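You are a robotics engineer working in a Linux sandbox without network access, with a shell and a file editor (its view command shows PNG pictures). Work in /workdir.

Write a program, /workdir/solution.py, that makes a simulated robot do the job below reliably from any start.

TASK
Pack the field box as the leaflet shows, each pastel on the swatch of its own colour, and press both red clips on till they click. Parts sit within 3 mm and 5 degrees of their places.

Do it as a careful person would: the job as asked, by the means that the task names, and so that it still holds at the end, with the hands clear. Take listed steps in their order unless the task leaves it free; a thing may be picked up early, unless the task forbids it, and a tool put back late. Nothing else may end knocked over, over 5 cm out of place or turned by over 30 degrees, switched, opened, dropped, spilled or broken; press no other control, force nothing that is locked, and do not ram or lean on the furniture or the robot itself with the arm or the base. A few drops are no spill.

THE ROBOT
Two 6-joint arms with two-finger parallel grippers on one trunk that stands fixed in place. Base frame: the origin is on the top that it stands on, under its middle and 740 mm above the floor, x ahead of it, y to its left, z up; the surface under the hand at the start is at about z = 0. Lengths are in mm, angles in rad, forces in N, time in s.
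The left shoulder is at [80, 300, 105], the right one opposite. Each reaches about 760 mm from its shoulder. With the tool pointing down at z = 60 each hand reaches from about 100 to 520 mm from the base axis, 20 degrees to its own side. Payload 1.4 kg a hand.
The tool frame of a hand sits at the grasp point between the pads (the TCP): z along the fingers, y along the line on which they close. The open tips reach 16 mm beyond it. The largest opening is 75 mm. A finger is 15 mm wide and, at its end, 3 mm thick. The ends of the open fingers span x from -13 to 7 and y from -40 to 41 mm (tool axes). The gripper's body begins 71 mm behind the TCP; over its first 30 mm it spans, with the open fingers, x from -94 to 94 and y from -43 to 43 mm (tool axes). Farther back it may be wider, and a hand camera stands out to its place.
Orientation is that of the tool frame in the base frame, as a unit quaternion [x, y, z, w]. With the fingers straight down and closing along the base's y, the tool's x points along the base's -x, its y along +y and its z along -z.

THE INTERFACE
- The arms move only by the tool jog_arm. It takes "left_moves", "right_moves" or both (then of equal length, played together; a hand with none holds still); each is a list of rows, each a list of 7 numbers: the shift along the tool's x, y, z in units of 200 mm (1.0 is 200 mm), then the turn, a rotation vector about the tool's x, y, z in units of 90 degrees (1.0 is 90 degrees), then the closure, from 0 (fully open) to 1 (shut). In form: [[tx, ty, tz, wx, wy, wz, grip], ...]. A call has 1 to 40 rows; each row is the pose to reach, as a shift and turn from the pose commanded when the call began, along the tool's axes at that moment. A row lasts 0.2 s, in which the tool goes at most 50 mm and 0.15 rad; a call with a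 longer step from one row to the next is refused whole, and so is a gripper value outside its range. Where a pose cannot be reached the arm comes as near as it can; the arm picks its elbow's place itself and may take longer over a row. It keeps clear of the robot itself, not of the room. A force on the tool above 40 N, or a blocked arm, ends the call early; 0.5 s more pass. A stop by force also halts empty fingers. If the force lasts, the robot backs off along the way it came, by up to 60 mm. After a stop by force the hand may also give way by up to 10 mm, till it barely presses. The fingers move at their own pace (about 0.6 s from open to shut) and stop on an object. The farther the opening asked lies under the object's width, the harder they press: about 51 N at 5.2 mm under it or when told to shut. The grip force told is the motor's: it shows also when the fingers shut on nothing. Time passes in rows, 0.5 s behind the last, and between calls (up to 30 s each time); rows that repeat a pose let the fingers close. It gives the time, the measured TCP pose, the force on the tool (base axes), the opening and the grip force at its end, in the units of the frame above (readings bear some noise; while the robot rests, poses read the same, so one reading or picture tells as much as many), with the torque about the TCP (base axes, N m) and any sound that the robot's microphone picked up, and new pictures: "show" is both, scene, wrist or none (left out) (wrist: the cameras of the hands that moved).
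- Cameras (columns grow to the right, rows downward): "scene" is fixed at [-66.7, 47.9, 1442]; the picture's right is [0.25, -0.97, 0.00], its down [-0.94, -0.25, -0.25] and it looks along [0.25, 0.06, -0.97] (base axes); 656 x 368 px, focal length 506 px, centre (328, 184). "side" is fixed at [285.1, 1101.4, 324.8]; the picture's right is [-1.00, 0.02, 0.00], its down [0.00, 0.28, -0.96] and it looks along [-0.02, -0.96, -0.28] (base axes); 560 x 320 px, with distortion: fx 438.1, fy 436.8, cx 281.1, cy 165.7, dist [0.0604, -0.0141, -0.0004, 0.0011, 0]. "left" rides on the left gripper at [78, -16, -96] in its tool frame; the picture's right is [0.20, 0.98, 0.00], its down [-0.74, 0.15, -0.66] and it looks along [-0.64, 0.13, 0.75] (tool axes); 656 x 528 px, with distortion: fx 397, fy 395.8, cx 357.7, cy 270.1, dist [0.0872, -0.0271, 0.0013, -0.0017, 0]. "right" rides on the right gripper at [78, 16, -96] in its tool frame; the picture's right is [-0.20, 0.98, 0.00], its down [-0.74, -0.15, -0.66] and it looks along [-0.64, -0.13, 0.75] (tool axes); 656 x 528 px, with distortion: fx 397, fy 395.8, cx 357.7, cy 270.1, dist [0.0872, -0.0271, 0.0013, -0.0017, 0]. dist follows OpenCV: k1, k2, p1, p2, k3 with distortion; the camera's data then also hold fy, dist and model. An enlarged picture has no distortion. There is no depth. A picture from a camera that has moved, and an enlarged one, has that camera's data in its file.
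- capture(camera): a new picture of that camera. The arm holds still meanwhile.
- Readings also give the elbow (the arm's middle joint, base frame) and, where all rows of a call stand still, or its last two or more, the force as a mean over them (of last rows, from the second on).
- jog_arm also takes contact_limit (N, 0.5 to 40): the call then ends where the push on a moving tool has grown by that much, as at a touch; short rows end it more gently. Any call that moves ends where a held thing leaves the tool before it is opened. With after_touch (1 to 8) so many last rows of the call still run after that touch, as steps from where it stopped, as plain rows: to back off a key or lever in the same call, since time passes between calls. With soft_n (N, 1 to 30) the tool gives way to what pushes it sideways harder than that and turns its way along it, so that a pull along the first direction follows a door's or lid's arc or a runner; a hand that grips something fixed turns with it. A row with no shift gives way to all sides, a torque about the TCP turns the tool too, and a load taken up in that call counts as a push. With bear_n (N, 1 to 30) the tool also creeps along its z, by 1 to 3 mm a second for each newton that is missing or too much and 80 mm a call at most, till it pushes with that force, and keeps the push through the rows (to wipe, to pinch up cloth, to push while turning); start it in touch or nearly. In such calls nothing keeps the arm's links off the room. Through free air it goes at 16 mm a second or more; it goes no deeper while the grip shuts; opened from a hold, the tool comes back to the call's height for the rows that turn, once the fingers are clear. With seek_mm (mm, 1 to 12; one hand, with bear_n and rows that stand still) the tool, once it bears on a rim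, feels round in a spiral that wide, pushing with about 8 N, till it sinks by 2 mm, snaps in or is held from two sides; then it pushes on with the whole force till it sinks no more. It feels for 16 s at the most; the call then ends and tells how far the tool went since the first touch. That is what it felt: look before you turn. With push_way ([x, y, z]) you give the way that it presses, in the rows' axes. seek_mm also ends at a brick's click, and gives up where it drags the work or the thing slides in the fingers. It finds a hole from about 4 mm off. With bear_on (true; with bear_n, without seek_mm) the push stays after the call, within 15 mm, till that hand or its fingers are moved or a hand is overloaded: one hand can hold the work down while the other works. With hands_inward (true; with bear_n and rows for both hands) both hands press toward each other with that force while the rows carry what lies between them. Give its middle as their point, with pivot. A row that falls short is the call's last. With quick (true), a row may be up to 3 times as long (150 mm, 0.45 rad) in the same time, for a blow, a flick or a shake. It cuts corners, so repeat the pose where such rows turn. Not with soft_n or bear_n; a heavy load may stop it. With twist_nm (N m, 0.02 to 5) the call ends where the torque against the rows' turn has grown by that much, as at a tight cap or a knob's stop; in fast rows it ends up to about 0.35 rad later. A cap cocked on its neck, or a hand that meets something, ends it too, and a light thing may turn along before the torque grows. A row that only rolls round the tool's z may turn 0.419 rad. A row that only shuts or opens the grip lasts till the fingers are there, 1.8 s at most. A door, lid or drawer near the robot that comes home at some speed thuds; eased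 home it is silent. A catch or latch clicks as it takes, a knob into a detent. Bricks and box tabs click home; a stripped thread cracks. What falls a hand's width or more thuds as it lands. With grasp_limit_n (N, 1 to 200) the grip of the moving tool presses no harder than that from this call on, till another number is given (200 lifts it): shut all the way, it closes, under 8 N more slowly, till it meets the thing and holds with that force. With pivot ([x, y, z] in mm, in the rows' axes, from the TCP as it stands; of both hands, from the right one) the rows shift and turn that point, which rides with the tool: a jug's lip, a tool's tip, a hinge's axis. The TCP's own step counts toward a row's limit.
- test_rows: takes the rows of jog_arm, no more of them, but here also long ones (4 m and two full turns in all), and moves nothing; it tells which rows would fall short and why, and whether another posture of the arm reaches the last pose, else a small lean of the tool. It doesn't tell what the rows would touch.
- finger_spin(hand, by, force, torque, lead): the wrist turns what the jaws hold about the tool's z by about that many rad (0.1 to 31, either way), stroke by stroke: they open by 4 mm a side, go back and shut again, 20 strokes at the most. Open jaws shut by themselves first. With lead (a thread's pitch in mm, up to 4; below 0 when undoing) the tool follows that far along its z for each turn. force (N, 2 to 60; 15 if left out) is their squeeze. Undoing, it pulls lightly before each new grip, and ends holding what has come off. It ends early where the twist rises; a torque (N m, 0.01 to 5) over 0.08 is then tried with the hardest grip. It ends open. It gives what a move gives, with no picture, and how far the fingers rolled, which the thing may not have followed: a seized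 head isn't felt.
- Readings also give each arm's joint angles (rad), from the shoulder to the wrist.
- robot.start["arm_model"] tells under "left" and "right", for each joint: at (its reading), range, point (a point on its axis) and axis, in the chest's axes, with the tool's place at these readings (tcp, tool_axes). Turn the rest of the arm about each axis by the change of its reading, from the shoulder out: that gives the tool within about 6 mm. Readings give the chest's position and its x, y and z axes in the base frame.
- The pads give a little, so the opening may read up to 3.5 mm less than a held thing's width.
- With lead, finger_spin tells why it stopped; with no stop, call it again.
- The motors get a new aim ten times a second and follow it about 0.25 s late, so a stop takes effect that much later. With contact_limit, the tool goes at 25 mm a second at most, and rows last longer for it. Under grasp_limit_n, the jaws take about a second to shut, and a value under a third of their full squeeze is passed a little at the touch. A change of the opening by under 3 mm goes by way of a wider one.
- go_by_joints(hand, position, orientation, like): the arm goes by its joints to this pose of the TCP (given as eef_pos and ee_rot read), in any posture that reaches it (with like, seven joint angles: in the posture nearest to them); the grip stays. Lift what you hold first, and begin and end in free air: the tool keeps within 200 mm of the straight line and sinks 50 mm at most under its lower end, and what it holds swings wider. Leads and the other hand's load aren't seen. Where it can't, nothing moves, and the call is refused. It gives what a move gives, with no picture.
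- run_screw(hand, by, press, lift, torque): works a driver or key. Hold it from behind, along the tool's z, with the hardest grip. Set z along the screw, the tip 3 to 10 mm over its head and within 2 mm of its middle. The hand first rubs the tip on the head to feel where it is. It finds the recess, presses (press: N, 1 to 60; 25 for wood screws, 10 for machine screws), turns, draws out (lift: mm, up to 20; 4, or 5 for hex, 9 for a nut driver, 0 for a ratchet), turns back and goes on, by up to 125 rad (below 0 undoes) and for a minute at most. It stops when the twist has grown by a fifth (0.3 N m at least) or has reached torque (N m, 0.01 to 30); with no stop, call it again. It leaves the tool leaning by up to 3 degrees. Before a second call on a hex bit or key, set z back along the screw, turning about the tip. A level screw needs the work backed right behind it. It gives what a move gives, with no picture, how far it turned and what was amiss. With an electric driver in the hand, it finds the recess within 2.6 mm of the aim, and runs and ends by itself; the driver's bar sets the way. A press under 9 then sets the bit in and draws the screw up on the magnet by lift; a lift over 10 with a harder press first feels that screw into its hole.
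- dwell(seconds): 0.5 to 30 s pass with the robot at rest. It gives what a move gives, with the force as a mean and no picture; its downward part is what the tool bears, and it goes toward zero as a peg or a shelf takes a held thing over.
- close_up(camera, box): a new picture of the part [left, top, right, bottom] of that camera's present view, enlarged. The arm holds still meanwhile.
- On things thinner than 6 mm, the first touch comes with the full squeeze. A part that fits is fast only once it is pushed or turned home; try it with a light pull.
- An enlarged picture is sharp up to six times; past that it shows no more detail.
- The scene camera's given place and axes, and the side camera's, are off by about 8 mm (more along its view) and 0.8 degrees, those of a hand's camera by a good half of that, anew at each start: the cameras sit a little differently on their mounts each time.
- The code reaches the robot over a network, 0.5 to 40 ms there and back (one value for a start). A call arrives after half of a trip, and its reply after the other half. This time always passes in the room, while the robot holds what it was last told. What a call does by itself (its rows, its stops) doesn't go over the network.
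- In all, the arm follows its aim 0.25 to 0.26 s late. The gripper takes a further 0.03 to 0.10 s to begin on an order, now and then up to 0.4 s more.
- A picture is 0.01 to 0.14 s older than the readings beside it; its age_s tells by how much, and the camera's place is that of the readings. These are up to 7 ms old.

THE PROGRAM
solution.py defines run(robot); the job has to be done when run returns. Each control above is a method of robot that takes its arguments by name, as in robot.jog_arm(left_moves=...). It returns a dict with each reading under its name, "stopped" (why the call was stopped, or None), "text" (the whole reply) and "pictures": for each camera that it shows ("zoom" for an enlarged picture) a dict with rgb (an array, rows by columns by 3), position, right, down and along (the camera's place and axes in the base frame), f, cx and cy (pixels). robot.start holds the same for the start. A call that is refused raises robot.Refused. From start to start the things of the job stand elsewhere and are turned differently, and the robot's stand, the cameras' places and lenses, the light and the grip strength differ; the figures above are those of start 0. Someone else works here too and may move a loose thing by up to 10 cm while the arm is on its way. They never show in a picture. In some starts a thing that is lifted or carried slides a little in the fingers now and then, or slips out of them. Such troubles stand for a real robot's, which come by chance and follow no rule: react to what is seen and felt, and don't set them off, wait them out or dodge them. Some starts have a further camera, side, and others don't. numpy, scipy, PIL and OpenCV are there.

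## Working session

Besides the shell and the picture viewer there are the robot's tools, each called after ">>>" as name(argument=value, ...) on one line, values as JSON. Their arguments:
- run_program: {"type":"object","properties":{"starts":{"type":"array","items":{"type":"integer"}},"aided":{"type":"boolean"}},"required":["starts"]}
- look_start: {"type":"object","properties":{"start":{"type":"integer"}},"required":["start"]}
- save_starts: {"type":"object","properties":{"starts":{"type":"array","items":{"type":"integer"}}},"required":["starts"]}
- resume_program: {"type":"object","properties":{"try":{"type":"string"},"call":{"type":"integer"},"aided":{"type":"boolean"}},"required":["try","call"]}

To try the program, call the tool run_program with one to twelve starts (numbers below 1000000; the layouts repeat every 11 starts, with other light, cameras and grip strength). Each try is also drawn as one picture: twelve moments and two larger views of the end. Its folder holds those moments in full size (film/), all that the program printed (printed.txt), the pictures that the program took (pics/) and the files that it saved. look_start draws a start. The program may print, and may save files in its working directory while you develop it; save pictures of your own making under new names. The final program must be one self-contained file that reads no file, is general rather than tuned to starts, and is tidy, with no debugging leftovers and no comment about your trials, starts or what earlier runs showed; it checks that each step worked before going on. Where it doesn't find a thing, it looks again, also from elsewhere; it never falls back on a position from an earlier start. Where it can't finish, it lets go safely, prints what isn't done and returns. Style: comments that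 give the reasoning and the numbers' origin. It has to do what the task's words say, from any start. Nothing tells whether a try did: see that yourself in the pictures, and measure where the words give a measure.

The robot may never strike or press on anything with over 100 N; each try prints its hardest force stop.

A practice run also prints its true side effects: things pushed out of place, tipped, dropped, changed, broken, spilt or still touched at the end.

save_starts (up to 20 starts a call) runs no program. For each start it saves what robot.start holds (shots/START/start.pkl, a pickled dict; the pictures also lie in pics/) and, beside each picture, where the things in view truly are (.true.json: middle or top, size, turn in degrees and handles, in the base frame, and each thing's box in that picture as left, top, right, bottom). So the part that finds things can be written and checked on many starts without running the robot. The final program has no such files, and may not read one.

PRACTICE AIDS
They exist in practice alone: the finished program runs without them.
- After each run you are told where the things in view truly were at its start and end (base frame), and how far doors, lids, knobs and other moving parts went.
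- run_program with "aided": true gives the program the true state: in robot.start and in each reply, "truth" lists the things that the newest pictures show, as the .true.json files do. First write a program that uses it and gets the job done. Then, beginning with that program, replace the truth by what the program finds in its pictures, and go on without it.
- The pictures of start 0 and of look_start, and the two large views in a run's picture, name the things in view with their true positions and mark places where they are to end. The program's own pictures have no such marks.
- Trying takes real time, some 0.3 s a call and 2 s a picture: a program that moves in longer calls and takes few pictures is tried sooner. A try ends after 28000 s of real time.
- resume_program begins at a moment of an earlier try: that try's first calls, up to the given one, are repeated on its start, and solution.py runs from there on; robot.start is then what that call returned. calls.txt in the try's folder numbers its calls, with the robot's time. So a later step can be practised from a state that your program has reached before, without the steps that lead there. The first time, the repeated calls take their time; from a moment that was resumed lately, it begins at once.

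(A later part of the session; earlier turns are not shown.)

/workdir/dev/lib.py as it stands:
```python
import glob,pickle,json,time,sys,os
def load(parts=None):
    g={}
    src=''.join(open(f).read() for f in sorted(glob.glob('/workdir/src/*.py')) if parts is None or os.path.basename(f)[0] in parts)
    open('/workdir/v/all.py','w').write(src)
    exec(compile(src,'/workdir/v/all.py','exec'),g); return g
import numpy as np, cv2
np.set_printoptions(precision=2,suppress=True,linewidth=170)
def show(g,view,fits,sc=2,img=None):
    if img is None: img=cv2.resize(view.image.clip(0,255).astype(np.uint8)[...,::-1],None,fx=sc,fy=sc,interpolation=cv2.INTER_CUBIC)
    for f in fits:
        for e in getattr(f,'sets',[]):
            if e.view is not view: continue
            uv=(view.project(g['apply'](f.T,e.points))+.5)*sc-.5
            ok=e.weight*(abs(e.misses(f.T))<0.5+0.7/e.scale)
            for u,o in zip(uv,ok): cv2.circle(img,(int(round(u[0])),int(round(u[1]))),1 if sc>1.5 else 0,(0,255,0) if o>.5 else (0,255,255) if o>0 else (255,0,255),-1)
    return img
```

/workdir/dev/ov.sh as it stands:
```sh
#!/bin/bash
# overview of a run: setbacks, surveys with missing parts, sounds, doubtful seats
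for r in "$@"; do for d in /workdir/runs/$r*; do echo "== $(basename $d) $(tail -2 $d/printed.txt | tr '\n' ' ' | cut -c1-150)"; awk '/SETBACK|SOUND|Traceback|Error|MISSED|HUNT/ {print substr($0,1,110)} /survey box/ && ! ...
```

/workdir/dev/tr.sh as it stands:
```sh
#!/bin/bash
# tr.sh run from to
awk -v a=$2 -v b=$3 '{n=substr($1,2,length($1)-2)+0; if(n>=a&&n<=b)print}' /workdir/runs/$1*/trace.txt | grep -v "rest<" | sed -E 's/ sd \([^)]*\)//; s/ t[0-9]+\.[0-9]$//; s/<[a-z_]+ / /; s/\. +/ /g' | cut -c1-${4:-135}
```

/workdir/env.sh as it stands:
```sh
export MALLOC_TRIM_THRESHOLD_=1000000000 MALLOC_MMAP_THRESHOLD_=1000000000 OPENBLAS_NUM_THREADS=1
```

```bash
cd /workdir/dev; . ../env.sh; ./ov.sh 046; grep -nE "offsets|res |survey box|CHOOSE" ../runs/046_start130/trace.txt | cut -c1-170 | head -70
```

```text
== 046_start130 Not packed: yellow pastel, cover 1, cover 2, cover 3, clip 1, clip 2 calls 593 real 1080 cpu 166 
[42] survey box [302.6 197.1   7.9] -90.2 missing ['yellow pastel']
[42] HUNT yellow pastel
[44] HUNT found [431. 317.   5.] [  3.   5. -85.]
[50] SETBACK the fingers missed the divider 1
[76] MISSED divider 1 4.9 15.5
[80] MISSED divider 1 2.4 14.3
[83] MISSED divider 1 2.4 13.6
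[102] MISSED divider 1 4.2 15.4
[105] MISSED divider 1 5.4 18.2
[111] MISSED divider 1 1.0 15.9
[129] MISSED divider 1 5.6 16.0
[132] MISSED divider 1 1.0 14.5
[136] MISSED divider 1 3.0 23.6
[142] SETBACK no grip on the divider 1 serves to pack it
[236] SETBACK the fingers missed the yellow pastel
[258] SETBACK the fingers missed the yellow pastel
[280] SETBACK a finger has met something by the yellow pastel
[298] SETBACK the fingers missed the yellow pastel
[383] SETBACK the left arm was stopped: stopped in row 9 (left hand): the held thing left the tool; the comman
[515] SETBACK the fingers missed the yellow pastel
[537] SETBACK the fingers missed the yellow pastel
[559] SETBACK a finger has met something by the yellow pastel
[577] SETBACK the fingers missed the yellow pastel
3:[13] survey box [292.3 205.6  -0.6] -90.1 missing ['divider 1', 'divider 2', 'pink pastel', 'red pastel', 'orange pastel', 'yellow pastel', 'purple pastel', 'blue paste
6:[15] offsets [ 0.5  0.7  1.2 -1.5 -1.1  0.6] [ 0. -0.  0.  0. -0. -0.] box [293.7 201.6   7.4] [  0.2   1.8 -90.2]
9:[17] offsets [ 0.2 -1.6  2.  -1.4 -1.6  1.1] [-0.  0. -0. -0. -0. -0.] box [289.5 201.4  12.5] [ -0.7   0.2 -90.1]
12:[18] offsets [-0.  -0.9  1.3 -1.5 -1.9  1.4] [-0. -0. -0. -0. -0.  0.] box [291.7 197.3  11.3] [ -1.    0.  -89.9]
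15:[19] offsets [ 0.2 -0.7  0.6 -0.9 -1.9  1.1] [-0.  0.  0. -0. -0. -0.] box [291.3 197.3  13.3] [ -0.9  -0.1 -90. ]
18:[20] offsets [ 0.4 -0.3  0.8 -1.4 -1.8  0.8] [ 0.  0. -0.  0.  0.  0.] box [292.9 198.7  10.5] [ -0.8   0.  -90.1]
22:[24] offsets [ 1.   0.5  0.3 -1.7 -1.8  1. ] [-0.7  0.3  0.5  1.3 -1.5 -1.6] box [303.1 198.2   3.6] [ -0.8   0.4 -89.3]
25:[26] offsets [ 1.1  0.5 -0.  -1.4 -1.8  0.9] [-1.   0.1  0.8  1.1 -1.4 -1.2] box [303.4 198.9   5.2] [ -0.8   0.4 -89.2]
28:[28] offsets [ 0.8  0.4 -0.1 -1.2 -1.8  0.6] [-0.8 -0.   0.6  1.4 -1.8 -2.2] box [302.4 197.7   5.8] [ -0.8   0.4 -89.9]
31:[29] offsets [ 1.   0.3  0.1 -1.4 -1.8  0.5] [-0.8  0.3  0.5  1.1 -1.9 -2.1] box [302.8 198.7   5.4] [ -0.7   0.3 -89.9]
33:[31] offsets [ 0.3  0.4  0.3 -1.6 -1.8  0.7] [-0.5  0.8  0.2  1.1 -2.  -2.8] box [301.7 195.8   4. ] [ -0.7   0.4 -90.3]
34:[31] offsets [ 0.5 -0.1 -0.2 -1.1 -1.6  0.6] [-0.3  0.4  0.   1.1 -2.4 -2.8] box [302.6 197.    8. ] [ -0.1   0.  -90.2]
35:[31]     res l [-0.84 -0.07  1.78  1.43  0.21  1.04] (-0.2 0.9 0.9 | -0.4 -0.1 -0.1)
36:[31]     res l [-0.05  0.25  1.43  1.46 -0.21 -1.04] (-0.4 -0.5 -0.4 | -0.2 -0.2 -0.0)
37:[31]     res l [ 0.39 -0.31  1.97  1.48 -0.21 -1.02] (0.5 -1.2 -1.5 | -0.4 0.1 -0.0)
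38:[31]     res l [-0.28 -0.25  2.09  0.96 -0.03  0.43] (-0.4 0.1 -0.1 | 0.3 -0.1 0.0)
39:[31]     res l [-1.16 -0.56  2.13  1.2   0.2   0.99] (0.9 0.8 1.2 | -0.3 -0.6 0.2)
40:[31]     res r [ 1.09  0.21  1.5   1.08  0.02 -0.47] (-0.2 0.7 -1.2 | 0.1 0.1 -0.0)
41:[31]     res r [ 1.35  0.56  1.03  1.22 -0.25  0.43] (-0.7 0.7 2.3 | -0.0 0.1 -0.0)
42:[31]     res r [ 1.05 -0.13  2.    0.91  0.2   1.  ] (-1.0 -1.5 -0.6 | -0.2 -0.0 0.0)
43:[31]     res r [0.93 0.85 0.66 1.28 0.21 1.01] (1.5 0.1 -0.5 | -0.1 0.1 -0.0)
45:[42] survey box [302.6 197.1   7.9] -90.2 missing ['yellow pastel']
51:[45] CHOOSE divider 1 left at [443. 109.   8.] side 0 slant 0 cost 0.0 open 20 room 4.5
64:[64] survey box [302.6 197.1   7.9] -90.2 missing []
66:[65] CHOOSE divider 1 left at [444. 127.   8.] side 180 slant 0 cost 0.0 open 20 room 4.9
133:[91] CHOOSE divider 1 left at [175. 295.   0.] side 180 slant 0 cost 0.0 open 20 room 4.0
224:[119] CHOOSE divider 1 left at [175. 295.   0.] side 180 slant 0 cost 0.0 open 20 room 4.0
292:[152] survey box [302.6 197.1   7.8] -90.2 missing []
294:[153] CHOOSE divider 1 left at [178. 260.   0.] side 0 slant 0 cost 0.0 open 20 room 4.5
320:[168] CHOOSE divider 2 left at [444. 284.   8.] side 180 slant 0 cost 0.0 open 20 room 5.1
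346:[185] CHOOSE pink pastel left at [130. -87.   0.] side 0 slant 0 cost 0.0 open 31 room 13.5
384:[201] CHOOSE red pastel left at [151. 188.   0.] side 0 slant 10 cost 2.5 open 31 room 2.1
417:[216] CHOOSE orange pastel left at [491. 153.   6.] side 180 slant 10 cost 0.7 open 31 room 18.4
453:[230] CHOOSE yellow pastel left at [431. 317.   5.] side 0 slant 10 cost 9.1 open 36 room 0.1
469:[251] survey box [302.2 197.    8.9] -90.2 missing []
471:[252] CHOOSE yellow pastel left at [431. 317.   5.] side 180 slant 0 cost 6.0 open 36 room -0.7
484:[273] survey box [302.3 197.2   8.6] -90.2 missing []
486:[274] CHOOSE yellow pastel left at [431. 317.   5.] side 0 slant 10 cost 9.1 open 36 room 0.0
498:[291] survey box [302.3 197.2   8.4] -90.1 missing []
500:[292] CHOOSE yellow pastel left at [431. 317.   5.] side 180 slant 0 cost 6.0 open 36 room -0.8
513:[313] survey box [302.4 197.2   8.2] -90.1 missing []
515:[314] CHOOSE purple pastel right at [567. -92.   0.] side 0 slant 20 cost 5.8 open 34 room 12.9
529:[328] CHOOSE purple pastel left at [250. -35.   8.] side 180 slant 0 cost 0.0 open 31 room 12.6
557:[344] CHOOSE blue pastel left at [311. -37.   8.] side 0 slant 0 cost 3.4 open 31 room 6.5
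590:[362] CHOOSE teal pastel right at [454. -40.   8.] side 90 slant 10 cost 5.7 open 70 room 9.4
604:[375] CHOOSE teal pastel left at [250. -35.   8.] side 0 slant 0 cost 0.0 open 31 room 26.6
617:[397] survey box [302.2 197.    8.5] -90.2 missing []
619:[398] CHOOSE teal pastel left at [237. -24.   8.] side 0 slant 0 cost 0.0 open 31 room 21.5
652:[413] CHOOSE green pastel right at [ 525. -158.    4.] side 0 slant 20 cost 2.8 open 31 room 10.0
666:[427] CHOOSE green pastel left at [ 235. -110.    8.] side 180 slant 0 cost 0.0 open 31 room 7.0
699:[443] CHOOSE black pastel left at [170. -29.   1.] side 0 slant 0 cost 0.0 open 31 room 35.9
730:[457] CHOOSE brown pastel left at [484.  56.   7.] side 0 slant 10 cost 4.0 open 25 room 3.5
765:[471] CHOOSE grey pastel right at [ 455. -201.    4.] side 180 slant 10 cost 2.2 open 25 room 2.4
808:[495] CHOOSE white pastel left at [111.  70.   0.] side 0 slant 10 cost 2.5 open 31 room 6.6
836:[509] CHOOSE yellow pastel left at [431. 317.   5.] side 0 slant 10 cost 9.1 open 36 room 0.3
849:[530] survey box [302.  196.9   8.3] -90.3 missing []
851:[531] CHOOSE yellow pastel left at [431. 317.   5.] side 180 slant 0 cost 6.0 open 36 room -0.7
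864:[552] survey box [302.  197.    8.2] -90.3 missing []
866:[553] CHOOSE yellow pastel left at [431. 317.   5.] side 0 slant 10 cost 9.1 open 36 room 0.3
879:[570] survey box [302.  197.    8.1] -90.3 missing []
881:[571] CHOOSE yellow pastel left at [431. 317.   5.] side 180 slant 0 cost 6.0 open 36 room -0.7
895:[592] survey box [302.  197.    8.1] -90.3 missing []
```

```bash
cd /workdir; cat src/e_arm.py
```

```text
# ---------------------------------------------------------------- the arms
# Joints are counted alike for both arms: swing about the base's z, three pitch joints, the
# wrist's sideways tilt and its roll. The lengths and ranges are those of the robot's arm_model.

UPPER, FORE, WRIST, HAND = 264, (245, 0, 60), 74, (-44, 0, -166.3)
LOWEST = np.array([-2.55, -1.5, 0.07, -1.5, -1.5, -2.03])
HIGHEST = np.array([2.55, 2.02, 3.02, 1.515, 1.5, 2.03])
FOLDED = [-0.57, 2.02, 1.45, 0]     # the middle joints for a hand midway between shoulder and trunk
# What the robot keeps its hands away from, as test_rows tells: the trunk's column and foot,
# and each shoulder with its plate.
COLUMN = np.array([block(31, 31, (0, 700), FOAM)])
ROBOT = np.array([*COLUMN, block(77, 77, (0, 39), FOAM)]
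                 + [block((60 - x, 60 + x), (s * (300 - y), s * (300 + y)), (0, z), FOAM)
                    for x, y, z in ((72, 56, 160), (44, 135, 62)) for s in (-1, 1)])


def forward(base, q):
    """The tool's pose at these joint angles."""
    T = pose(base, rot([0, 0, q[0]])) @ pose((20, 0, 0), rot([0, q[1], 0]))
    T = T @ pose((0, 0, UPPER), rot([0, q[2] - np.pi / 2, 0])) @ pose(FORE, rot([0, q[3] - np.pi / 2, 0]))
    return T @ pose((0, 0, -WRIST), rot([q[4], 0, 0]) @ rot([0, 0, q[5]])) @ pose(HAND) @ DOWN


def inverse(base, T):
    """The joint angles for a tool pose, elbow up and whatever their ranges; None if too far."""
    wrist = T @ DOWN @ pose(-np.array(HAND))
    x, y, z = wrist[:3, 3] - base
    swing = np.arctan2(y, x)
    M = rot([0, 0, -swing]) @ wrist[:3, :3]
    pitch = np.arctan2(M[0, 2], M[2, 2])
    out, up = np.hypot(x, y) - 20 + WRIST * np.sin(pitch), z + WRIST * np.cos(pitch)
    fore, span = np.linalg.norm(FORE), np.hypot(out, up)
    bend = (UPPER ** 2 + fore ** 2 - span ** 2) / (2 * UPPER * fore)
    if not -0.92 < bend < 1:    # a straighter elbow gains 10 mm of reach and loses the aim
        return None
    shoulder = np.arctan2(out, up) - np.arccos((UPPER ** 2 + span ** 2 - fore ** 2) / (2 * UPPER * span))
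    elbow = np.pi - np.arccos(bend) + np.arctan2(FORE[2], FORE[0])
    return np.array([swing, shoulder, elbow, pitch - shoulder - elbow + np.pi,
                     np.arcsin(np.clip(-M[1, 2], -1, 1)), np.arctan2(M[1, 0], M[1, 1])])


def between(A, B, step):
    """Poses on the straight way from A to B, B included, at most `step` mm or 0.1 rad apart."""
    d = gap(A, B)
    count = int(max(np.linalg.norm(d[:3]) / step, np.linalg.norm(d[3:]) / 0.1)) + 1
    return [A @ nudge(d * k / count) for k in range(1, count + 1)]


def finger_edges(view, T, opening):
    """The outline of both fingers, for the tool at T."""
    eye = apply(inv(T), view.T[:3, 3])
    points, along, outward = [], [], []
    for side in (-1, 1):
        outline, middle = finger(FINGER, side, opening), finger((-3, 3, -8), side, opening)
        for a, b in [*zip(outline[:2], outline[1:3]), *zip(outline[4:], outline[5:])]:
            count = int(np.linalg.norm(b - a) / 1.5)
            for p in np.linspace(a, b, count + 2)[1:-1]:
                normal = unit(np.cross(b - a, eye - p))
                points.append(p)
                along.append(unit(b - a))
                outward.append(normal * np.sign(normal @ (p - middle)))
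    inner = np.tile(np.array(FINGER_GREY, float), (len(points), 1))
    return Edges(view, T, np.array(points), np.array(along), np.array(outward), inner, inner * np.nan)


class Arm:
    """One arm with its hand and camera. Poses given and returned are true ones, as far as the
    calibration knows: the true joint angles are the readings plus `offsets`."""

    # Friction stops each joint about this much short of its aim. Aims that swing to both sides
    # by a little more leave it on the mark instead. The signs keep the swing mostly level.
    FRICTION = np.array([0.004, 0.008, -0.008, 0.005, 0.004, 0.005])

    def __init__(self, robot, name):
        self.robot, self.name = robot, name
        self.side = 1 if name == 'left' else -1
        self.base = np.array([60, 300 * self.side, 105.0])
        self.offsets, self.gain = np.zeros(6), np.ones(3)
        self.clicked = False            # whether the clip that it last took has snapped and stayed on
        self.clicks = 0                 # all snaps heard while it moved, less the pops
        self.take(robot.start)
        self.aim = self.read.copy()     # the readings last asked for
        self.sag = np.zeros(6)          # what has to be added to an aim for the arm to get there
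        self.sent = None                # the angles last commanded, while they are known
        self.balks = 0                  # how often in a row the robot has balked at its own body
        self.closure = 0.0
        self.cruise = 100               # how high the hand and its load keep while getting about
        self.part, self.width = None, 0         # what it holds, and how wide that is
        self.taken, self.held = None, None      # its pose in the tool when taken, and at present
        self.box = None                 # where the box is by this arm's own measure
        self.mount = inv(forward(self.base, self.read)) @ camera_pose(robot.start['pictures'][name])

    def take(self, reply):
        q = reply[self.name + '_joint angles']
        self.read = np.array([-self.side * q[0], q[1], q[3], q[4],
                              self.side * (q[5] - np.pi / 2), self.side * q[6]])
        self.opening = reply[self.name + '_grip_width']
        self.reply = reply
        snaps, pops = (str(reply.get('heard')).count(sound) for sound in ('snap', 'pop'))
        self.clicked = (self.clicked or snaps > 0) and not pops     # a clip pops as it comes loose
        self.clicks += snaps - pops

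    def tool(self, read=None):
        return forward(self.base, (self.read if read is None else read) + self.offsets)

    def body(self, q, opening):
        """Points on the hand, and on the wrist with its motor, which stands out and does not roll."""
        wrist = np.vstack([grid([-145, -110], [-35, 0, 35], [-110, -175]), grid([-75, -15], [-35, 35], [-160, -220])])
        return np.vstack([apply(self.tool(q), hand_points(opening)), apply(self.tool(np.r_[q[:5], 0]), wrist)])

    def view(self):
        """The picture that came with the last reply."""
        view = View.of(self.reply['pictures'][self.name], self.tool() @ self.mount, self.gain)
        view.hide(self.tool(), hand_solids(self.opening))
        return view

    def joints(self, T, slack=0.0):
        """The readings that put the tool at T, or None where it cannot go."""
        q = inverse(self.base, T)
        if q is None:
            return None
        q -= self.offsets
        slack = slack * np.array([1, 1, 1, 0.3, 1, 1])
        return q if (q > LOWEST + slack).all() and (q < HIGHEST - slack).all() else None

    def near(self, T):
        """The readings for T, with the fingers leaning outward as far as need be: the last pitch
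        joint ends its range when a hand that points down is high or far out."""
        axis = unit(np.cross(T[:3, 3] - self.base, [0, 0, 1]))
        for angle in np.radians(np.arange(0, 60, 0.5)):
            q = inverse(self.base, pose(T[:3, 3], rot(axis * angle) @ T[:3, :3]))
            if q is not None and q[3] - self.offsets[3] < HIGHEST[3]:
                return (q - self.offsets).clip(LOWEST, HIGHEST)
        raise Setback(f'the {self.name} arm does not reach that far')

    def lifted(self, q):
        """These readings, raised till the hand and its load are at cruising height."""
        points = hand_points(40)
        if self.part:
            points = np.vstack([points, *apply(self.held, corners(self.part.blocks))])
        T = self.tool(q)
        for _ in range(4):
            low = self.cruise - apply(self.tool(q), points)[:, 2].min()
            if low > 2:
                T = pose((0, 0, low)) @ T
                q = self.near(T)
        return q

    def short_steps(self, a, b):
        step = gap(forward(self.base, a), forward(self.base, b))
        if np.linalg.norm(step[:3]) < 47 and np.linalg.norm(step[3:]) < 0.14:
            return [b]
        return self.short_steps(a, (a + b) / 2) + self.short_steps((a + b) / 2, b)

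    def rows(self, aims):
        start, rows, last = forward(self.base, self.sent), [], np.zeros(3)
        for q in aims:
            shift, spin = np.split(gap(start, forward(self.base, q)), 2)
            # Past half a turn the rotation vector must go on growing, not flip over.
            last = min(spin, spin - 2 * np.pi * unit(spin), key=lambda r: np.linalg.norm(r - last))
            rows.append([*map(float, shift / 200), *map(float, last * 2 / np.pi), float(self.closure)])
        return {self.name + '_moves': rows}

    def sync(self):
        """Rows count from the pose last commanded, which is not told at the start or after a
        stop. So command one outright: the present one."""
        self.aim, self.sent = self.read.copy(), (self.read + self.sag).clip(LOWEST, HIGHEST)
        T = forward(self.base, self.sent)
        try:
            self.take(self.robot.go_by_joints(hand=self.name, position=T[:3, 3].tolist(),
                                              orientation=Rotation.from_matrix(T[:3, :3]).as_quat().tolist()))
        except self.robot.Refused:
            pass        # the command then lies within some mm of it, which settling takes up

    def send(self, aims, **options):
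        self.take(self.robot.jog_arm(**self.rows(aims), **options))
        stopped, balked = self.reply['stopped'], 'out of reach' in self.reply['text']
        if stopped or balked:
            self.balks += balked
            self.sync()
            raise Setback(f'the {self.name} arm was stopped: {stopped or "out of reach"}')
        self.sent = aims[-1]
        if self.part and not self.holding():
            raise Setback(f'the {self.part.name} has left the fingers')

    def holding(self):
        """Whether the part is between the fingers; the pads give by up to 3.5 mm."""
        return self.opening > max(self.width - 4.5, 0.8)

    def drive(self, path, look=False):
        """Go through these readings."""
        aims = [self.sent]
        for q in path:
            aims += self.short_steps(aims[-1], (q + self.sag).clip(LOWEST - 0.01, HIGHEST + 0.01))
        for k in range(1, len(aims), 26):       # a call's turn stays under half a turn
            self.send(aims[k:k + 26], show='wrist' if look and k + 26 >= len(aims) else 'none')
        self.aim = path[-1]

    def lag(self):
        """How far the tool is off its aim. Once settled, that is 4 mm at most if nothing holds it."""
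        return (self.tool() - self.tool(self.aim))[:3, 3]

    def go(self, path, settle=False, look=False):
        """Drive through free air. To settle, as for a picture, is to end in the middle of the
        joints' play; what is then missing from the aim is sag."""
        goal, settle = path[-1], settle or look
        if settle:
            path = path + [goal + self.FRICTION * k for k in (1.5, -1.4, 1.2, -1, 0.7, -0.4, 0)]
        self.drive(path + [goal], look)
        if np.linalg.norm(self.lag()) > 25:
            self.sync()
            raise Setback(f'the {self.name} arm fell short of its aim')
        if settle:
            self.sag = (self.sag + 0.8 * (goal - self.read)).clip(-0.03, 0.03)

    def line(self, T, step=25, start=None):
        return [self.near(P) for P in between(self.tool(self.aim if start is None else start), T, step)]

    def way_out(self, q):
        """From these readings up to cruising height, then back to where a swing meets neither
        the leaflets (beyond 400 mm) nor the trunk (more than 50 degrees inward)."""
        T, top = self.tool(q), self.tool(self.lifted(q))
        path = [q] + self.line(pose(top[:3, 3], T[:3, :3]), start=q)
        back = (self.base - T[:3, 3]) * [1, 1, 0]
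        back *= max(1 - 400 / np.linalg.norm(back), 0)
        path += self.line(pose(back) @ top, 40, start=path[-1]) if back.any() else []
        q, safe = path[-1], -0.87 * self.side
        if q[0] * self.side < -0.87:
            # The robot's own check lets the wrist brush the column, so pass that folded up.
            rooms = [block_gap(self.body(np.r_[swing, q[1:]], 75), np.eye(4), COLUMN)
                     for swing in np.linspace(q[0], safe, 12)]
            if min(rooms) < min(rooms[0] - 3, 15):
                path.append(np.r_[q[0], FOLDED, q[5]])
            path.append(np.r_[safe, path[-1][1:]])
        return path

    def way_to(self, goal):
        """A path of readings that stays at cruising height between its ends."""
        shift = self.tool(goal)[:3, 3] - self.tool(self.aim)[:3, 3]
        if np.linalg.norm(shift[:2]) < 25 and abs(goal - self.aim)[[0, 4, 5]].max() < 0.3:
            return self.line(self.tool(goal))
        out, down = self.way_out(self.aim), self.way_out(goal)[::-1]
        count = int((abs(down[0] - out[-1]) / [0.09, 0.09, 0.09, 0.09, 0.12, 0.12]).max()) + 1
        return out[1:] + [self.lifted(q) for q in np.linspace(out[-1], down[0], count + 1)[1:-1]] + down

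    def agrees(self, path, ends=()):
        """Ask the robot whether it gets through these readings without meeting itself."""
        path = path[::-(len(path) // 34 + 1)][::-1] + list(ends)        # 40 rows at the most
        rows = self.rows([(q + self.sag).clip(LOWEST, HIGHEST) for q in path])
        return 'fall short' not in self.robot.test_rows(**rows)['text']

    def reaches(self, T, margin):
        """Whether it gets to T, and so many mm beside it."""
        beside = [self.near(pose(margin * shift) @ T) for shift in np.vstack([np.eye(3), -np.eye(3)])]
        return self.agrees(self.way_to(self.lifted(self.near(T))), beside)

    def edge_away(self):
        """After the robot has balked, take the least level step that clears the way out; a
        longer one each time it balks again. Toward the own shoulder is away from the trunk."""
        T = self.tool(self.aim)
        inward = unit((self.base - T[:3, 3]) * [1, 1, 0])
        steps = grid([8, 16, 32][min(self.balks // 2, 2):], [0, 45, -45, 90, -90, 135, -135, 180])
        for length, angle in [(0, 0)] * (self.balks == 1) + list(steps):
            q = self.near(pose(length * turn(z=angle)[:3, :3] @ inward) @ T)
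            if self.agrees(self.way_out(q)):
                return self.go([q])

    def travel(self, goal, **options):
        self.go(self.way_to(goal), **options)
        self.balks = 0

    def rest(self, swing=0.95):
        """Swing outward by this angle, clear of the other arm and of the scene camera's view."""
        goal = self.lifted(np.array([swing * self.side, 0.25, 1.35, 1.45, 0, 0]))
        if abs(goal - self.aim)[:3].max() > 0.2:
            self.travel(goal)

    def rise(self):
        """Go straight up to cruising height."""
        self.go(self.line(pose(self.tool(self.lifted(self.aim))[:3, 3], self.tool(self.aim)[:3, :3])))

    def open_to(self, width):
        self.closure = max(1 - width / 75, 0)

    def grip(self, force=None):
        """Work the fingers alone: shut them with this force, or else bring them to `closure`.
        Only a row that leaves the tool where it is waits for them."""
        options = {}
        if force:
            self.closure, options = 1.0, {'grasp_limit_n': force}
        for count in range(4):
            before = self.opening
            self.send([self.sent], **options)
            if count and abs(self.opening - before) < 1:
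                break

    def fit_mount(self, pictures):
        """Find where the camera sits on the hand, from the fingers' outline in pictures taken
        with the hand open. The mount is off mostly along the view, so start at three depths."""
        views = [View.of(p, np.eye(4)) for p in pictures]
        guess, doubt = inv(self.mount), spread(5, 4, 5, 0.5, 0.5, 0.5)

        def edges(view, T):
            return finger_edges(view, T, 75)
        fits = [Fit([v], edges, pose((0, 0, depth)) @ guess, doubt, reach=6)
                for v in views[:2] for depth in (-10, 0, 10)]
        fit = Fit(views, edges, guess, doubt, start=max(fits, key=lambda f: f.support).T, reach=1.5)
        if fit.support > 0.5:
            self.mount = inv(fit.T)
        return fit.support > 0.5
```

```bash
cd /workdir/dev; . ../env.sh; ls ../runs/046_start130 ../runs/046_start130/pics | head -60 | tr '\n' ' '; ./tr.sh 046_start130 42 90; cat rr.py; cat wp.py
```

```text
../runs/046_start130: calls.txt film film.png log.pkl pics plan_013.jpg plan_042.jpg plan_064.jpg plan_152.jpg plan_251.jpg plan_273.jpg plan_291.jpg plan_313.jpg plan_397.jpg plan_530.jpg plan_552.jpg plan_570.jpg plan_592.jpg printed.txt solution.py trace.txt  ../runs/046_start130/pics: 000_left.json 000_left.png 000_right.json 000_right.png 000_scene.json 000_scene.png 000_side.json 000_side.png 007_scene.json 007_scene.png 008_scene.json 008_scene.png 009_zoom.json 009_zoom.png 010_zoom.json 010_zoom.png 011_zoom.json 011_zoom.png 012_zoom.json 012_zoom.png 013_zoom.json 013_zoom.png 014_zoom.json 014_zoom.png 017_left.json 017_left.png 020_left.json 020_left.png 021_left.json 021_left.png 023_left.json 023_left.png 025_left.json 025_left.png 032_right.json 032_right.png [42] survey box [302.6 197.1   7.9] -90.2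 missing ['yellow pastel']
[42] HUNT yellow pastel
[44] l hunt n41 at [303 198 129.] err (0.2 0.7 -0.9 | -0.1 0.1 0.3) F [-1 -0 -0.] w75.1 t116
[44]   fit spot sup 0.94 n34 d (-1.2 -0.4 0.8 | -0.8 4.9 -2.0)
[44] HUNT found [431 317 5.] [  3 5 -85.]
[44] PACK divider 1
[45] CHOOSE divider 1 left at [443 109 8.] side 0 slant 0 cost 0.0 open 20 room 4.5
[46] l approach n20 at [441 133 88.] err (-0.3 0.1 1.2 | 0.2 0.1 -0.0) F [-0 -0 0.] w20.6 t121
[46]   fit fit_within sup 0.59 n88 d (-1.6 1.8 1.8 | 0.2 0.4 0.9)
[46]   fit fit_within sup 0.99 n100 d (-4.4 -0.6 14.7 | -1.1 1.9 0.8)
[47] l close_in n9 at [440 134 77.] err (-0.1 -0.4 -0.3 | -0.2 -0.0 -0.1) F [ 0 0 -0.] w20.6 t123
[47]   fit fit_within sup 0.90 n85 d (-0.6 -0.9 2.3 | 0.3 0.3 0.4)
[48] l close_in n12 at [440 136 57.] err (0.0 0.0 -1.0 | 0.1 -0.0 -0.1) F [ 0 -0 -0.] w20.6 t126
[50] l grip 30 at [441 137 59.] w0.1 f14
[50] SETBACK the fingers missed the divider 1
[52] l grip None at [441 137 59.] w0.1 f14
[54] l grip None at [440 137 57.] w8.4 f0
[55] l rise n3 at [439 137 83.] err (-0.2 0.7 -3.0 | 0.4 0.1 -0.1) F [ 1 1 -0.] w8.4 t132
[64] survey box [302.6 197.1   7.9] -90.2 missing []
[64] PACK divider 1
[65] CHOOSE divider 1 left at [444 127 8.] side 180 slant 0 cost 0.0 open 20 room 4.9
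[67] l approach n41 at [443 103 88.] err (0.9 0.1 1.4 | -0.3 -0.2 0.1) F [0 0 1.] w19.9 t155
[67]   fit fit_within sup 1.00 n88 d (3.7 0.6 -1.7 | 0.4 0.5 1.0)
[68] l close_in n10 at [441 100 58.] err (-0.9 0.5 -1.6 | 0.1 0.4 0.1) F [ 0 -1 -1.] w19.9 t158
[68]   fit fit_within sup 0.82 n80 d (0.1 -0.0 -1.1 | 0.3 0.4 0.3)
[69] l close_in n12 at [443 98 38.] err (-0.1 -0.2 1.0 | 0.1 -0.1 0.0) F [ 2 0 -0.] w19.9 t161
[71] l grip 30 at [443 98 38.] w5.3 f31
[73] l insert n28 at [276 242 101.] err (-1.3 -0.4 -1.5 | 0.1 0.0 0.1) F [1 0 1.] w5.3 t170
[73]   fit fit_within sup 0.62 n74 d (0.2 -0.4 -0.0 | -0.1 1.0 -0.1)
[73]   fit fit_within sup 0.58 n66 d (-7.5 -0.2 1.8 | -0.3 1.8 -0.1)
[73]   fit fit_within sup 0.55 n63 d (-0.1 -0.1 0.2 | 0.3 -0.4 -0.7)
[73]   fit fit_within sup 0.56 n64 d (-0.2 -0.3 1.1 | 0.6 -1.1 -1.0)
[73]   fit fit_within sup 0.63 n68 d (2.2 -0.4 -0.2 | -0.4 2.4 0.4)
[73]   fit fit_within sup 0.68 n68 d (1.9 -0.8 1.0 | -0.0 2.0 0.4)
[73]   fit see_box sup 0.77 n1207 d (-0.5 -1.8 0.0 | -0.0 -0.2 -0.1)
[73]   fit see_box sup 0.77 n1209 d (-0.5 -1.8 4.1 | -0.1 -0.3 -0.1)
[73]   fit see_box sup 0.77 n1207 d (-0.5 -1.8 0.1 | -0.1 -0.3 -0.1)
[73]   fit see_box sup 0.77 n1206 d (-0.5 -1.9 -3.9 | -0.1 -0.3 -0.1)
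[74] l lower n10 at [277 243 85.] err (0.5 -0.2 0.1 | -0.1 -0.0 -0.1) F [-0 1 -0.] w5.3 t173
[74]   fit fit_within sup 0.62 n72 d (0.1 -0.4 0.1 | -0.1 0.9 -0.1)
[74]   fit fit_within sup 0.74 n55 d (0.2 -0.3 1.2 | -0.1 2.6 -0.3)
[74]   fit fit_within sup 0.59 n67 d (-0.0 -0.1 0.4 | 0.3 -0.5 -0.7)
[74]   fit fit_within sup 0.56 n65 d (-0.1 -0.3 1.3 | 0.7 -1.1 -0.9)
[74]   fit fit_within sup 0.71 n68 d (2.0 -0.5 0.3 | -0.2 2.1 0.6)
[74]   fit fit_within sup 0.69 n66 d (2.5 -0.7 1.1 | 0.1 2.0 0.3)
[74]   fit see_box sup 0.85 n1130 d (0.4 0.4 0.1 | 0.1 -0.0 0.1)
[76] l lower n28 at [281 243 61.] err (3.9 -0.3 13.8 | -0.4 -1.8 -0.1) F [-1 1 9.] w5.3 t180
[76] MISSED divider 1 4.9 15.5
[77] l lower n11 at [278 243 85.] err (1.1 0.3 0.5 | -0.1 -0.0 0.0) F [-0 0 -1.] w5.3 t183
[77]   fit fit_within sup 0.49 n73 d (3.0 1.0 -1.5 | 0.2 0.4 1.1)
[77]   fit fit_within sup 0.48 n62 d (-5.5 0.6 -3.9 | -0.0 -1.9 1.5)
[77]   fit fit_within sup 0.32 n67 d (0.0 0.6 -0.6 | 0.3 -0.0 1.1)
[77]   fit fit_within sup 0.36 n66 d (-2.3 0.5 -0.4 | 0.5 -0.5 0.9)
[77]   fit fit_within sup 0.52 n70 d (0.2 -0.3 1.4 | 0.5 -1.1 -0.6)
[77]   fit fit_within sup 0.71 n73 d (-0.6 1.2 -1.0 | 0.2 -0.8 1.2)
[77]   fit see_box sup 0.83 n1130 d (-0.8 0.6 0.1 | 0.1 0.1 0.1)
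[78] l lower n9 at [277 243 85.] err (-0.4 -0.3 0.4 | 0.1 0.0 -0.1) F [-0 -0 -0.] w5.3 t186
[78]   fit fit_within sup 0.49 n68 d (-0.3 -0.0 1.5 | 1.2 -2.5 -1.2)
[78]   fit fit_within sup 0.49 n62 d (-5.0 0.1 2.2 | 0.1 -6.8 -0.5)
[78]   fit fit_within sup 0.37 n67 d (-0.1 0.6 -0.5 | 0.5 -0.1 1.5)
[78]   fit fit_within sup 0.36 n68 d (-0.7 0.6 -0.4 | 0.8 -0.5 1.2)
[78]   fit fit_within sup 0.51 n70 d (-0.5 -0.3 1.6 | 0.5 -1.2 -0.5)
[78]   fit fit_within sup 0.51 n70 d (-0.2 -0.6 2.9 | 1.0 -1.9 -0.7)
[78]   fit see_box sup 0.83 n1129 d (0.4 -0.3 0.3 | 0.1 0.1 -0.1)
[80] l lower n28 at [279 243 61.] err (1.7 0.1 13.6 | -0.6 -1.2 0.2) F [ 0 -0 12.] w5.1 t192
[80] MISSED divider 1 2.4 14.3
[81] l lower n11 at [277 244 84.] err (0.2 0.9 -0.6 | 0.1 0.0 -0.0) F [-0 -0 0.] w5.1 t195
[81]   fit fit_within sup 0.47 n68 d (-0.1 -0.1 1.4 | 1.2 -2.4 -1.3)
[81]   fit fit_within sup 0.50 n62 d (-4.9 0.1 2.5 | 0.1 -6.8 -0.4)
[81]   fit fit_within sup 0.34 n65 d (-3.5 0.4 -0.1 | 0.7 -1.4 2.1)
[81]   fit fit_within sup 0.35 n64 d (-4.2 0.4 0.1 | 0.9 -1.8 1.8)
[81]   fit fit_within sup 0.53 n71 d (-0.4 -0.3 1.5 | 0.5 -1.2 -0.5)
[81]   fit fit_within sup 0.50 n70 d (-0.3 -0.6 2.9 | 1.0 -1.8 -0.7)
[81]   fit see_box sup 0.85 n1121 d (-0.1 -0.1 0.0 | 0.0 0.0 0.0)
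[83] l lower n28 at [274 243 62.] err (-2.6 -0.2 14.3 | -0.3 -0.4 -0.0) F [-1 1 11.] w5.1 t202
[83] MISSED divider 1 2.4 13.6
[85] l set_down n23 at [175 270 103.] err (-0.2 -0.0 0.3 | 0.1 -0.2 -0.0) F [ 1 -1 0.] w5.1 t210
[85]   fit fit_within sup 0.46 n65 d (-0.3 -0.1 2.0 | 2.0 -3.1 -1.1)
[85]   fit fit_within sup 0.47 n63 d (-2.6 0.1 2.8 | 0.5 -8.5 -0.3)
[85]   fit fit_within sup 0.08 n71 d (0.5 -0.3 0.3 | -1.4 0.3 -0.3)
[85]   fit fit_within sup 0.14 n72 d (1.3 -0.5 0.6 | -1.8 0.0 -1.0)
[85]   fit fit_within sup 0.52 n70 d (0.4 -0.3 1.9 | 1.5 -1.6 -0.5)
[85]   fit fit_within sup 0.52 n70 d (0.1 -0.6 3.5 | 2.0 -2.4 -0.6)
[86] l set_down n9 at [176 268 33.] err (0.7 -2.8 4.2 | -0.9 -0.1 -0.0) F [-1 -0 3.] w5.1 t213
[88] l grip None at [175 269 29.] w14.5 f0
[89] l rise n4 at [175 269 85.] err (-0.3 -1.6 -0.4 | -0.3 -0.0 0.0) F [ 0 1 -1.] w14.5 t216
[90]   REFUSED l [175 320 31.] left hand would fall short: row 7, 8, 9, 10, 11, 12, 13, 14, 15, 16, 17, 18, 19, 20, 21, 22, 23, 24, 25,
"""overlays across runs with logged results: rr.py run:n,n run:n ... [scale] ; crop to the top 430 rows"""
from rf import *
g=load('abcde'); sc=1.; ims=[]; args=sys.argv[1:]
if ':' not in args[-1]: sc=float(args.pop())
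for a in args:
    r,ns=a.split(':'); d,L=loadrun(r)
    for n in map(int,ns.split(',')):
        img=None
        for l in L:
            if l[0]=='fit' and l[1]==n:
                v,f=refit(g,d,l[3]); img=show(g,v,[f],sc,img)
        if img is None: img=cv2.resize(cv2.imread([f for k,f in FILES[d].items() if k.startswith(f'{n:03d}_')][0]),None,fx=sc,fy=sc)
        img=img[:int(400*sc),int(80*sc):int(570*sc)].copy(); cv2.putText(img,r[-2:]+':'+str(n),(5,20),0,.7,(255,255,255),2); ims.append(img)
cv2.imwrite('/workdir/v/r.png',tile(ims,max(1,int(2000/ims[0].shape[1]))))
"""wp.py run [from to] [scale]: wrist pictures tiled"""
from rf import *
d,L=loadrun(sys.argv[1]); a,b=map(int,sys.argv[2:4]) if len(sys.argv)>3 else (1,9999); sc=float(sys.argv[4]) if len(sys.argv)>4 else .5; ims=[]
for k,f in FILES[d].items():
    if a<=int(k.split('_')[0])<=b and k[-4:] in('left','ight'):
        i=cv2.resize(cv2.imread(f)[:440],None,fx=sc,fy=sc); cv2.putText(i,k,(5,20),0,.6,(255,255,255),2); ims.append(i)
cv2.imwrite('/workdir/v/r.png',tile(ims,int(2000/ims[0].shape[1])))
```

View /workdir/runs/046_start130/plan_042.jpg

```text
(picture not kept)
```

```bash
cd /workdir/dev; . ../env.sh; ./tr.sh 046_start130 230 300 | grep -v "grip None"; python3 rr.py 046_start130:44,46,47,232,233,73,254,255; cat rf.py
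```

```text
[230] CHOOSE yellow pastel left at [431 317 5.] side 0 slant 10 cost 9.1 open 36 room 0.1
[231] l approach n23 at [428 328 92.] err (0.2 -1.2 0.1 | -0.0 0.0 -0.1) F [ 0 -1 -0.] w36.9 t583
[231]   fit fit_within sup 0.47 n44 d (-6.7 7.2 0.1 | -0.1 0.4 -1.9)
[231]   fit fit_within sup 0.00 n0 d (10.0 28.5 -22.3 | -12.5 -6.0 -6.2)
[232] l close_in n10 at [434 336 45.] err (-0.7 0.9 -0.8 | 0.2 0.4 0.3) F [-0 0 -1.] w36.9 t586
[232]   fit fit_within sup 0.30 n55 d (-2.5 -1.9 -0.1 | 1.2 0.4 -1.7)
[232]   fit fit_within sup 0.55 n57 d (-6.6 -3.3 6.3 | 2.9 -0.5 -0.8)
[233] l close_in n9 at [430 342 53.] err (-0.1 0.7 0.3 | 0.1 -0.3 -0.2) F [1 1 0.] w36.9 t588
[233]   fit fit_within sup 0.72 n50 d (-2.7 -1.3 2.1 | 1.8 -0.6 -0.3)
[234] l close_in n11 at [429 346 39.] err (0.6 0.5 0.6 | 0.0 -0.1 0.2) F [ 0 -0 -0.] w36.9 t591
[236] l grip 15 at [429 346 39.] w0.1 f39
[236] SETBACK the fingers missed the yellow pastel
[241] l rise n4 at [428 345 91.] err (-0.5 -0.0 -1.9 | -0.3 0.2 -0.0) F [ 1 0 -1.] w8.2 t599
[251] survey box [302.2 197 8.9] -90.2 missing []
[251] PACK yellow pastel
[252] CHOOSE yellow pastel left at [431 317 5.] side 180 slant 0 cost 6.0 open 36 room -0.7
[254] l approach n35 at [428 313 90.] err (-0.7 -0.9 -1.3 | -0.2 0.2 -0.1) F [-1 0 0.] w36.1 t627
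[254]   fit fit_within sup 0.46 n42 d (0.7 4.0 0.0 | -0.1 0.1 -3.3)
[254]   fit fit_within sup 0.77 n52 d (10.7 3.2 17.0 | 1.1 -0.5 -4.5)
[255] l close_in n10 at [434 301 61.] err (0.9 -0.4 0.8 | -0.1 -0.0 0.0) F [-0 -0 -0.] w36.1 t629
[255]   fit fit_within sup 0.75 n46 d (-3.9 -0.5 1.2 | 0.3 0.3 0.3)
[256] l close_in n11 at [431 306 46.] err (-0.8 0.2 -0.1 | 0.1 0.1 -0.1) F [-0 0 0.] w36.1 t632
[258] l grip 15 at [431 307 46.] w0.2 f0
[258] SETBACK the fingers missed the yellow pastel
[263] l rise n3 at [431 307 89.] err (-1.3 0.5 -2.5 | -0.0 0.3 -0.2) F [ 0 -0 -0.] w8.0 t639
[273] survey box [302.3 197.2   8.6] -90.2 missing []
[273] PACK yellow pastel
[274] CHOOSE yellow pastel left at [431 317 5.] side 0 slant 10 cost 9.1 open 36 room 0.0
[277] l approach n36 at [428 330 92.] err (0.5 0.3 0.2 | -0.2 -0.2 0.2) F [ 1 -0 -0.] w35.8 t670
[277]   fit fit_within sup 0.49 n43 d (-7.4 7.7 0.1 | -0.1 0.4 -1.9)
[277]   fit fit_within sup 0.00 n0 d (9.9 29.0 -22.0 | -12.2 -6.0 -6.0)
[278] l close_in n10 at [435 336 46.] err (-0.3 -0.2 -0.4 | 0.3 0.1 -0.3) F [ 1 0 -0.] w35.8 t673
[278]   fit fit_within sup 0.41 n53 d (-0.3 -1.0 0.2 | 0.2 -0.1 -0.2)
[278]   fit fit_within sup 0.87 n15 d (-0.4 14.5 1.1 | -0.6 0.1 -0.5)
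[279] l close_in n9 at [452 337 48.] err (1.1 0.0 0.7 | -0.0 -0.1 0.1) F [0 0 0.] w35.8 t675
[279]   fit fit_within sup 0.80 n30 d (-0.1 -1.5 -0.3 | -0.1 0.1 -0.4)
[280] l close_in n11 at [450 337 40.] err (1.6 -1.0 9.5 | -0.1 -1.0 0.0) F [-1 -1 4.] w35.8 t678
[280] SETBACK a finger has met something by the yellow pastel
[291] survey box [302.3 197.2   8.4] -90.1 missing []
[291] PACK yellow pastel
[292] CHOOSE yellow pastel left at [431 317 5.] side 180 slant 0 cost 6.0 open 36 room -0.8
[294] l approach n35 at [428 314 84.] err (-1.1 0.1 -7.9 | -0.3 0.8 0.1) F [ 0 -0 -1.] w35.8 t710
[294]   fit fit_within sup 0.47 n42 d (1.3 4.2 -0.0 | -0.1 0.1 -3.3)
[294]   fit fit_within sup 0.74 n54 d (11.7 3.3 17.1 | 1.1 -0.4 -4.5)
[295] l close_in n10 at [433 301 57.] err (-0.2 0.6 -3.3 | 0.0 0.2 0.2) F [ 0 -0 0.] w35.8 t713
[295]   fit fit_within sup 0.90 n33 d (3.8 -0.5 -1.2 | 0.5 0.0 0.3)
[296] l close_in n11 at [433 298 44.] err (0.9 -0.2 0.8 | 0.3 -0.1 -0.3) F [-1 0 1.] w35.8 t716
[298] l grip 15 at [433 298 44.] w0.0 f0
[298] SETBACK the fingers missed the yellow pastel
"""replay fits: rf.py RUN out.png call[,call..] [scale]"""
from lib import *
def loadrun(run):
    d=glob.glob(f'/workdir/runs/{run}*')[0] if not os.path.isdir(run) else run
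    L=pickle.load(open(d+'/log.pkl','rb')); names=[p['_file'] for l in L if l[0]=='call' for k,p in sorted(l[4].get('pictures',{}).items())]
    files=sorted(glob.glob(d+'/pics/*.png'),key=lambda f:(int(os.path.basename(f).split('_')[0]),f))
    if len(names)!=len(files): print('pics mismatch',len(names),len(files))
    FILES[d]=dict(zip(names,files)); return d,L
FILES={}
def pic(d,meta):
    p=dict(meta); p['rgb']=cv2.imread(FILES[d][meta['_file']])[...,::-1].copy(); return p
def mkview(g,d,a):
    v=g['View'].of(pic(d,a['meta']),a['T'],a['gain']); v.solids=list(a['solids']); return v
def six(d): return '(%.1f %.1f %.1f | %.1f %.1f %.1f)'%(*d[:3],*np.degrees(d[3:]))
def refit(g,d,a,**o):
    v=mkview(g,d,a); return v,g['fit_blocks']([v],a['blocks'],a['guess'],a['doubt'],a['others'],**{**a['o'],**o})
def tile(ims,cols):
    h=max(i.shape[0] for i in ims); w=max(i.shape[1] for i in ims)
    out=np.zeros((h*((len(ims)-1)//cols+1),w*min(cols,len(ims)),3),np.uint8)
    for k,i in enumerate(ims): out[k//cols*h:k//cols*h+i.shape[0],k%cols*w:k%cols*w+i.shape[1]]=i
    return out
if __name__=='__main__':
    g=load('abcde'); d,L=loadrun(sys.argv[1]); sc=float(sys.argv[3]) if len(sys.argv)>3 else 1; ims=[]
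    for n in map(int,sys.argv[2].split(',')):
        img=None
        for l in L:
            if l[0]=='fit' and l[1]==n:
                v,f=refit(g,d,l[3]); print(n,l[2],'%.2f was %.2f'%(f.support,l[3]['support']),six(g['gap'](l[3]['guess'],f.T)))
                img=show(g,v,[f],sc,img)
        if img is None: img=cv2.resize(cv2.imread([f for k,f in FILES[d].items() if k.startswith(f'{n:03d}_')][0]),None,fx=sc,fy=sc)
        img=img[:int(430*sc)].copy(); cv2.putText(img,str(n),(5,20),0,.7,(255,255,255),2); ims.append(img)
    cv2.imwrite('/workdir/v/r.png',tile(ims,max(1,int(2000/ims[0].shape[1]))))
def scene_views(g,d,L,n,fix=np.eye(4)):
    """views of the last scene capture at or before call n"""
    C=[l for l in L if l[0]=='call' and l[1]<=n]; k=max(i for i,l in enumerate(C) if l[2]=='capture'); V=[]
    for l in C[k:]:
        if l[2] not in('capture','close_up'): break
        p=pic(d,list(l[4]['pictures'].values())[0]); V.append(g['View'].of(p,V[0].T if V else fix@g['camera_pose'](p)))
    return V
```

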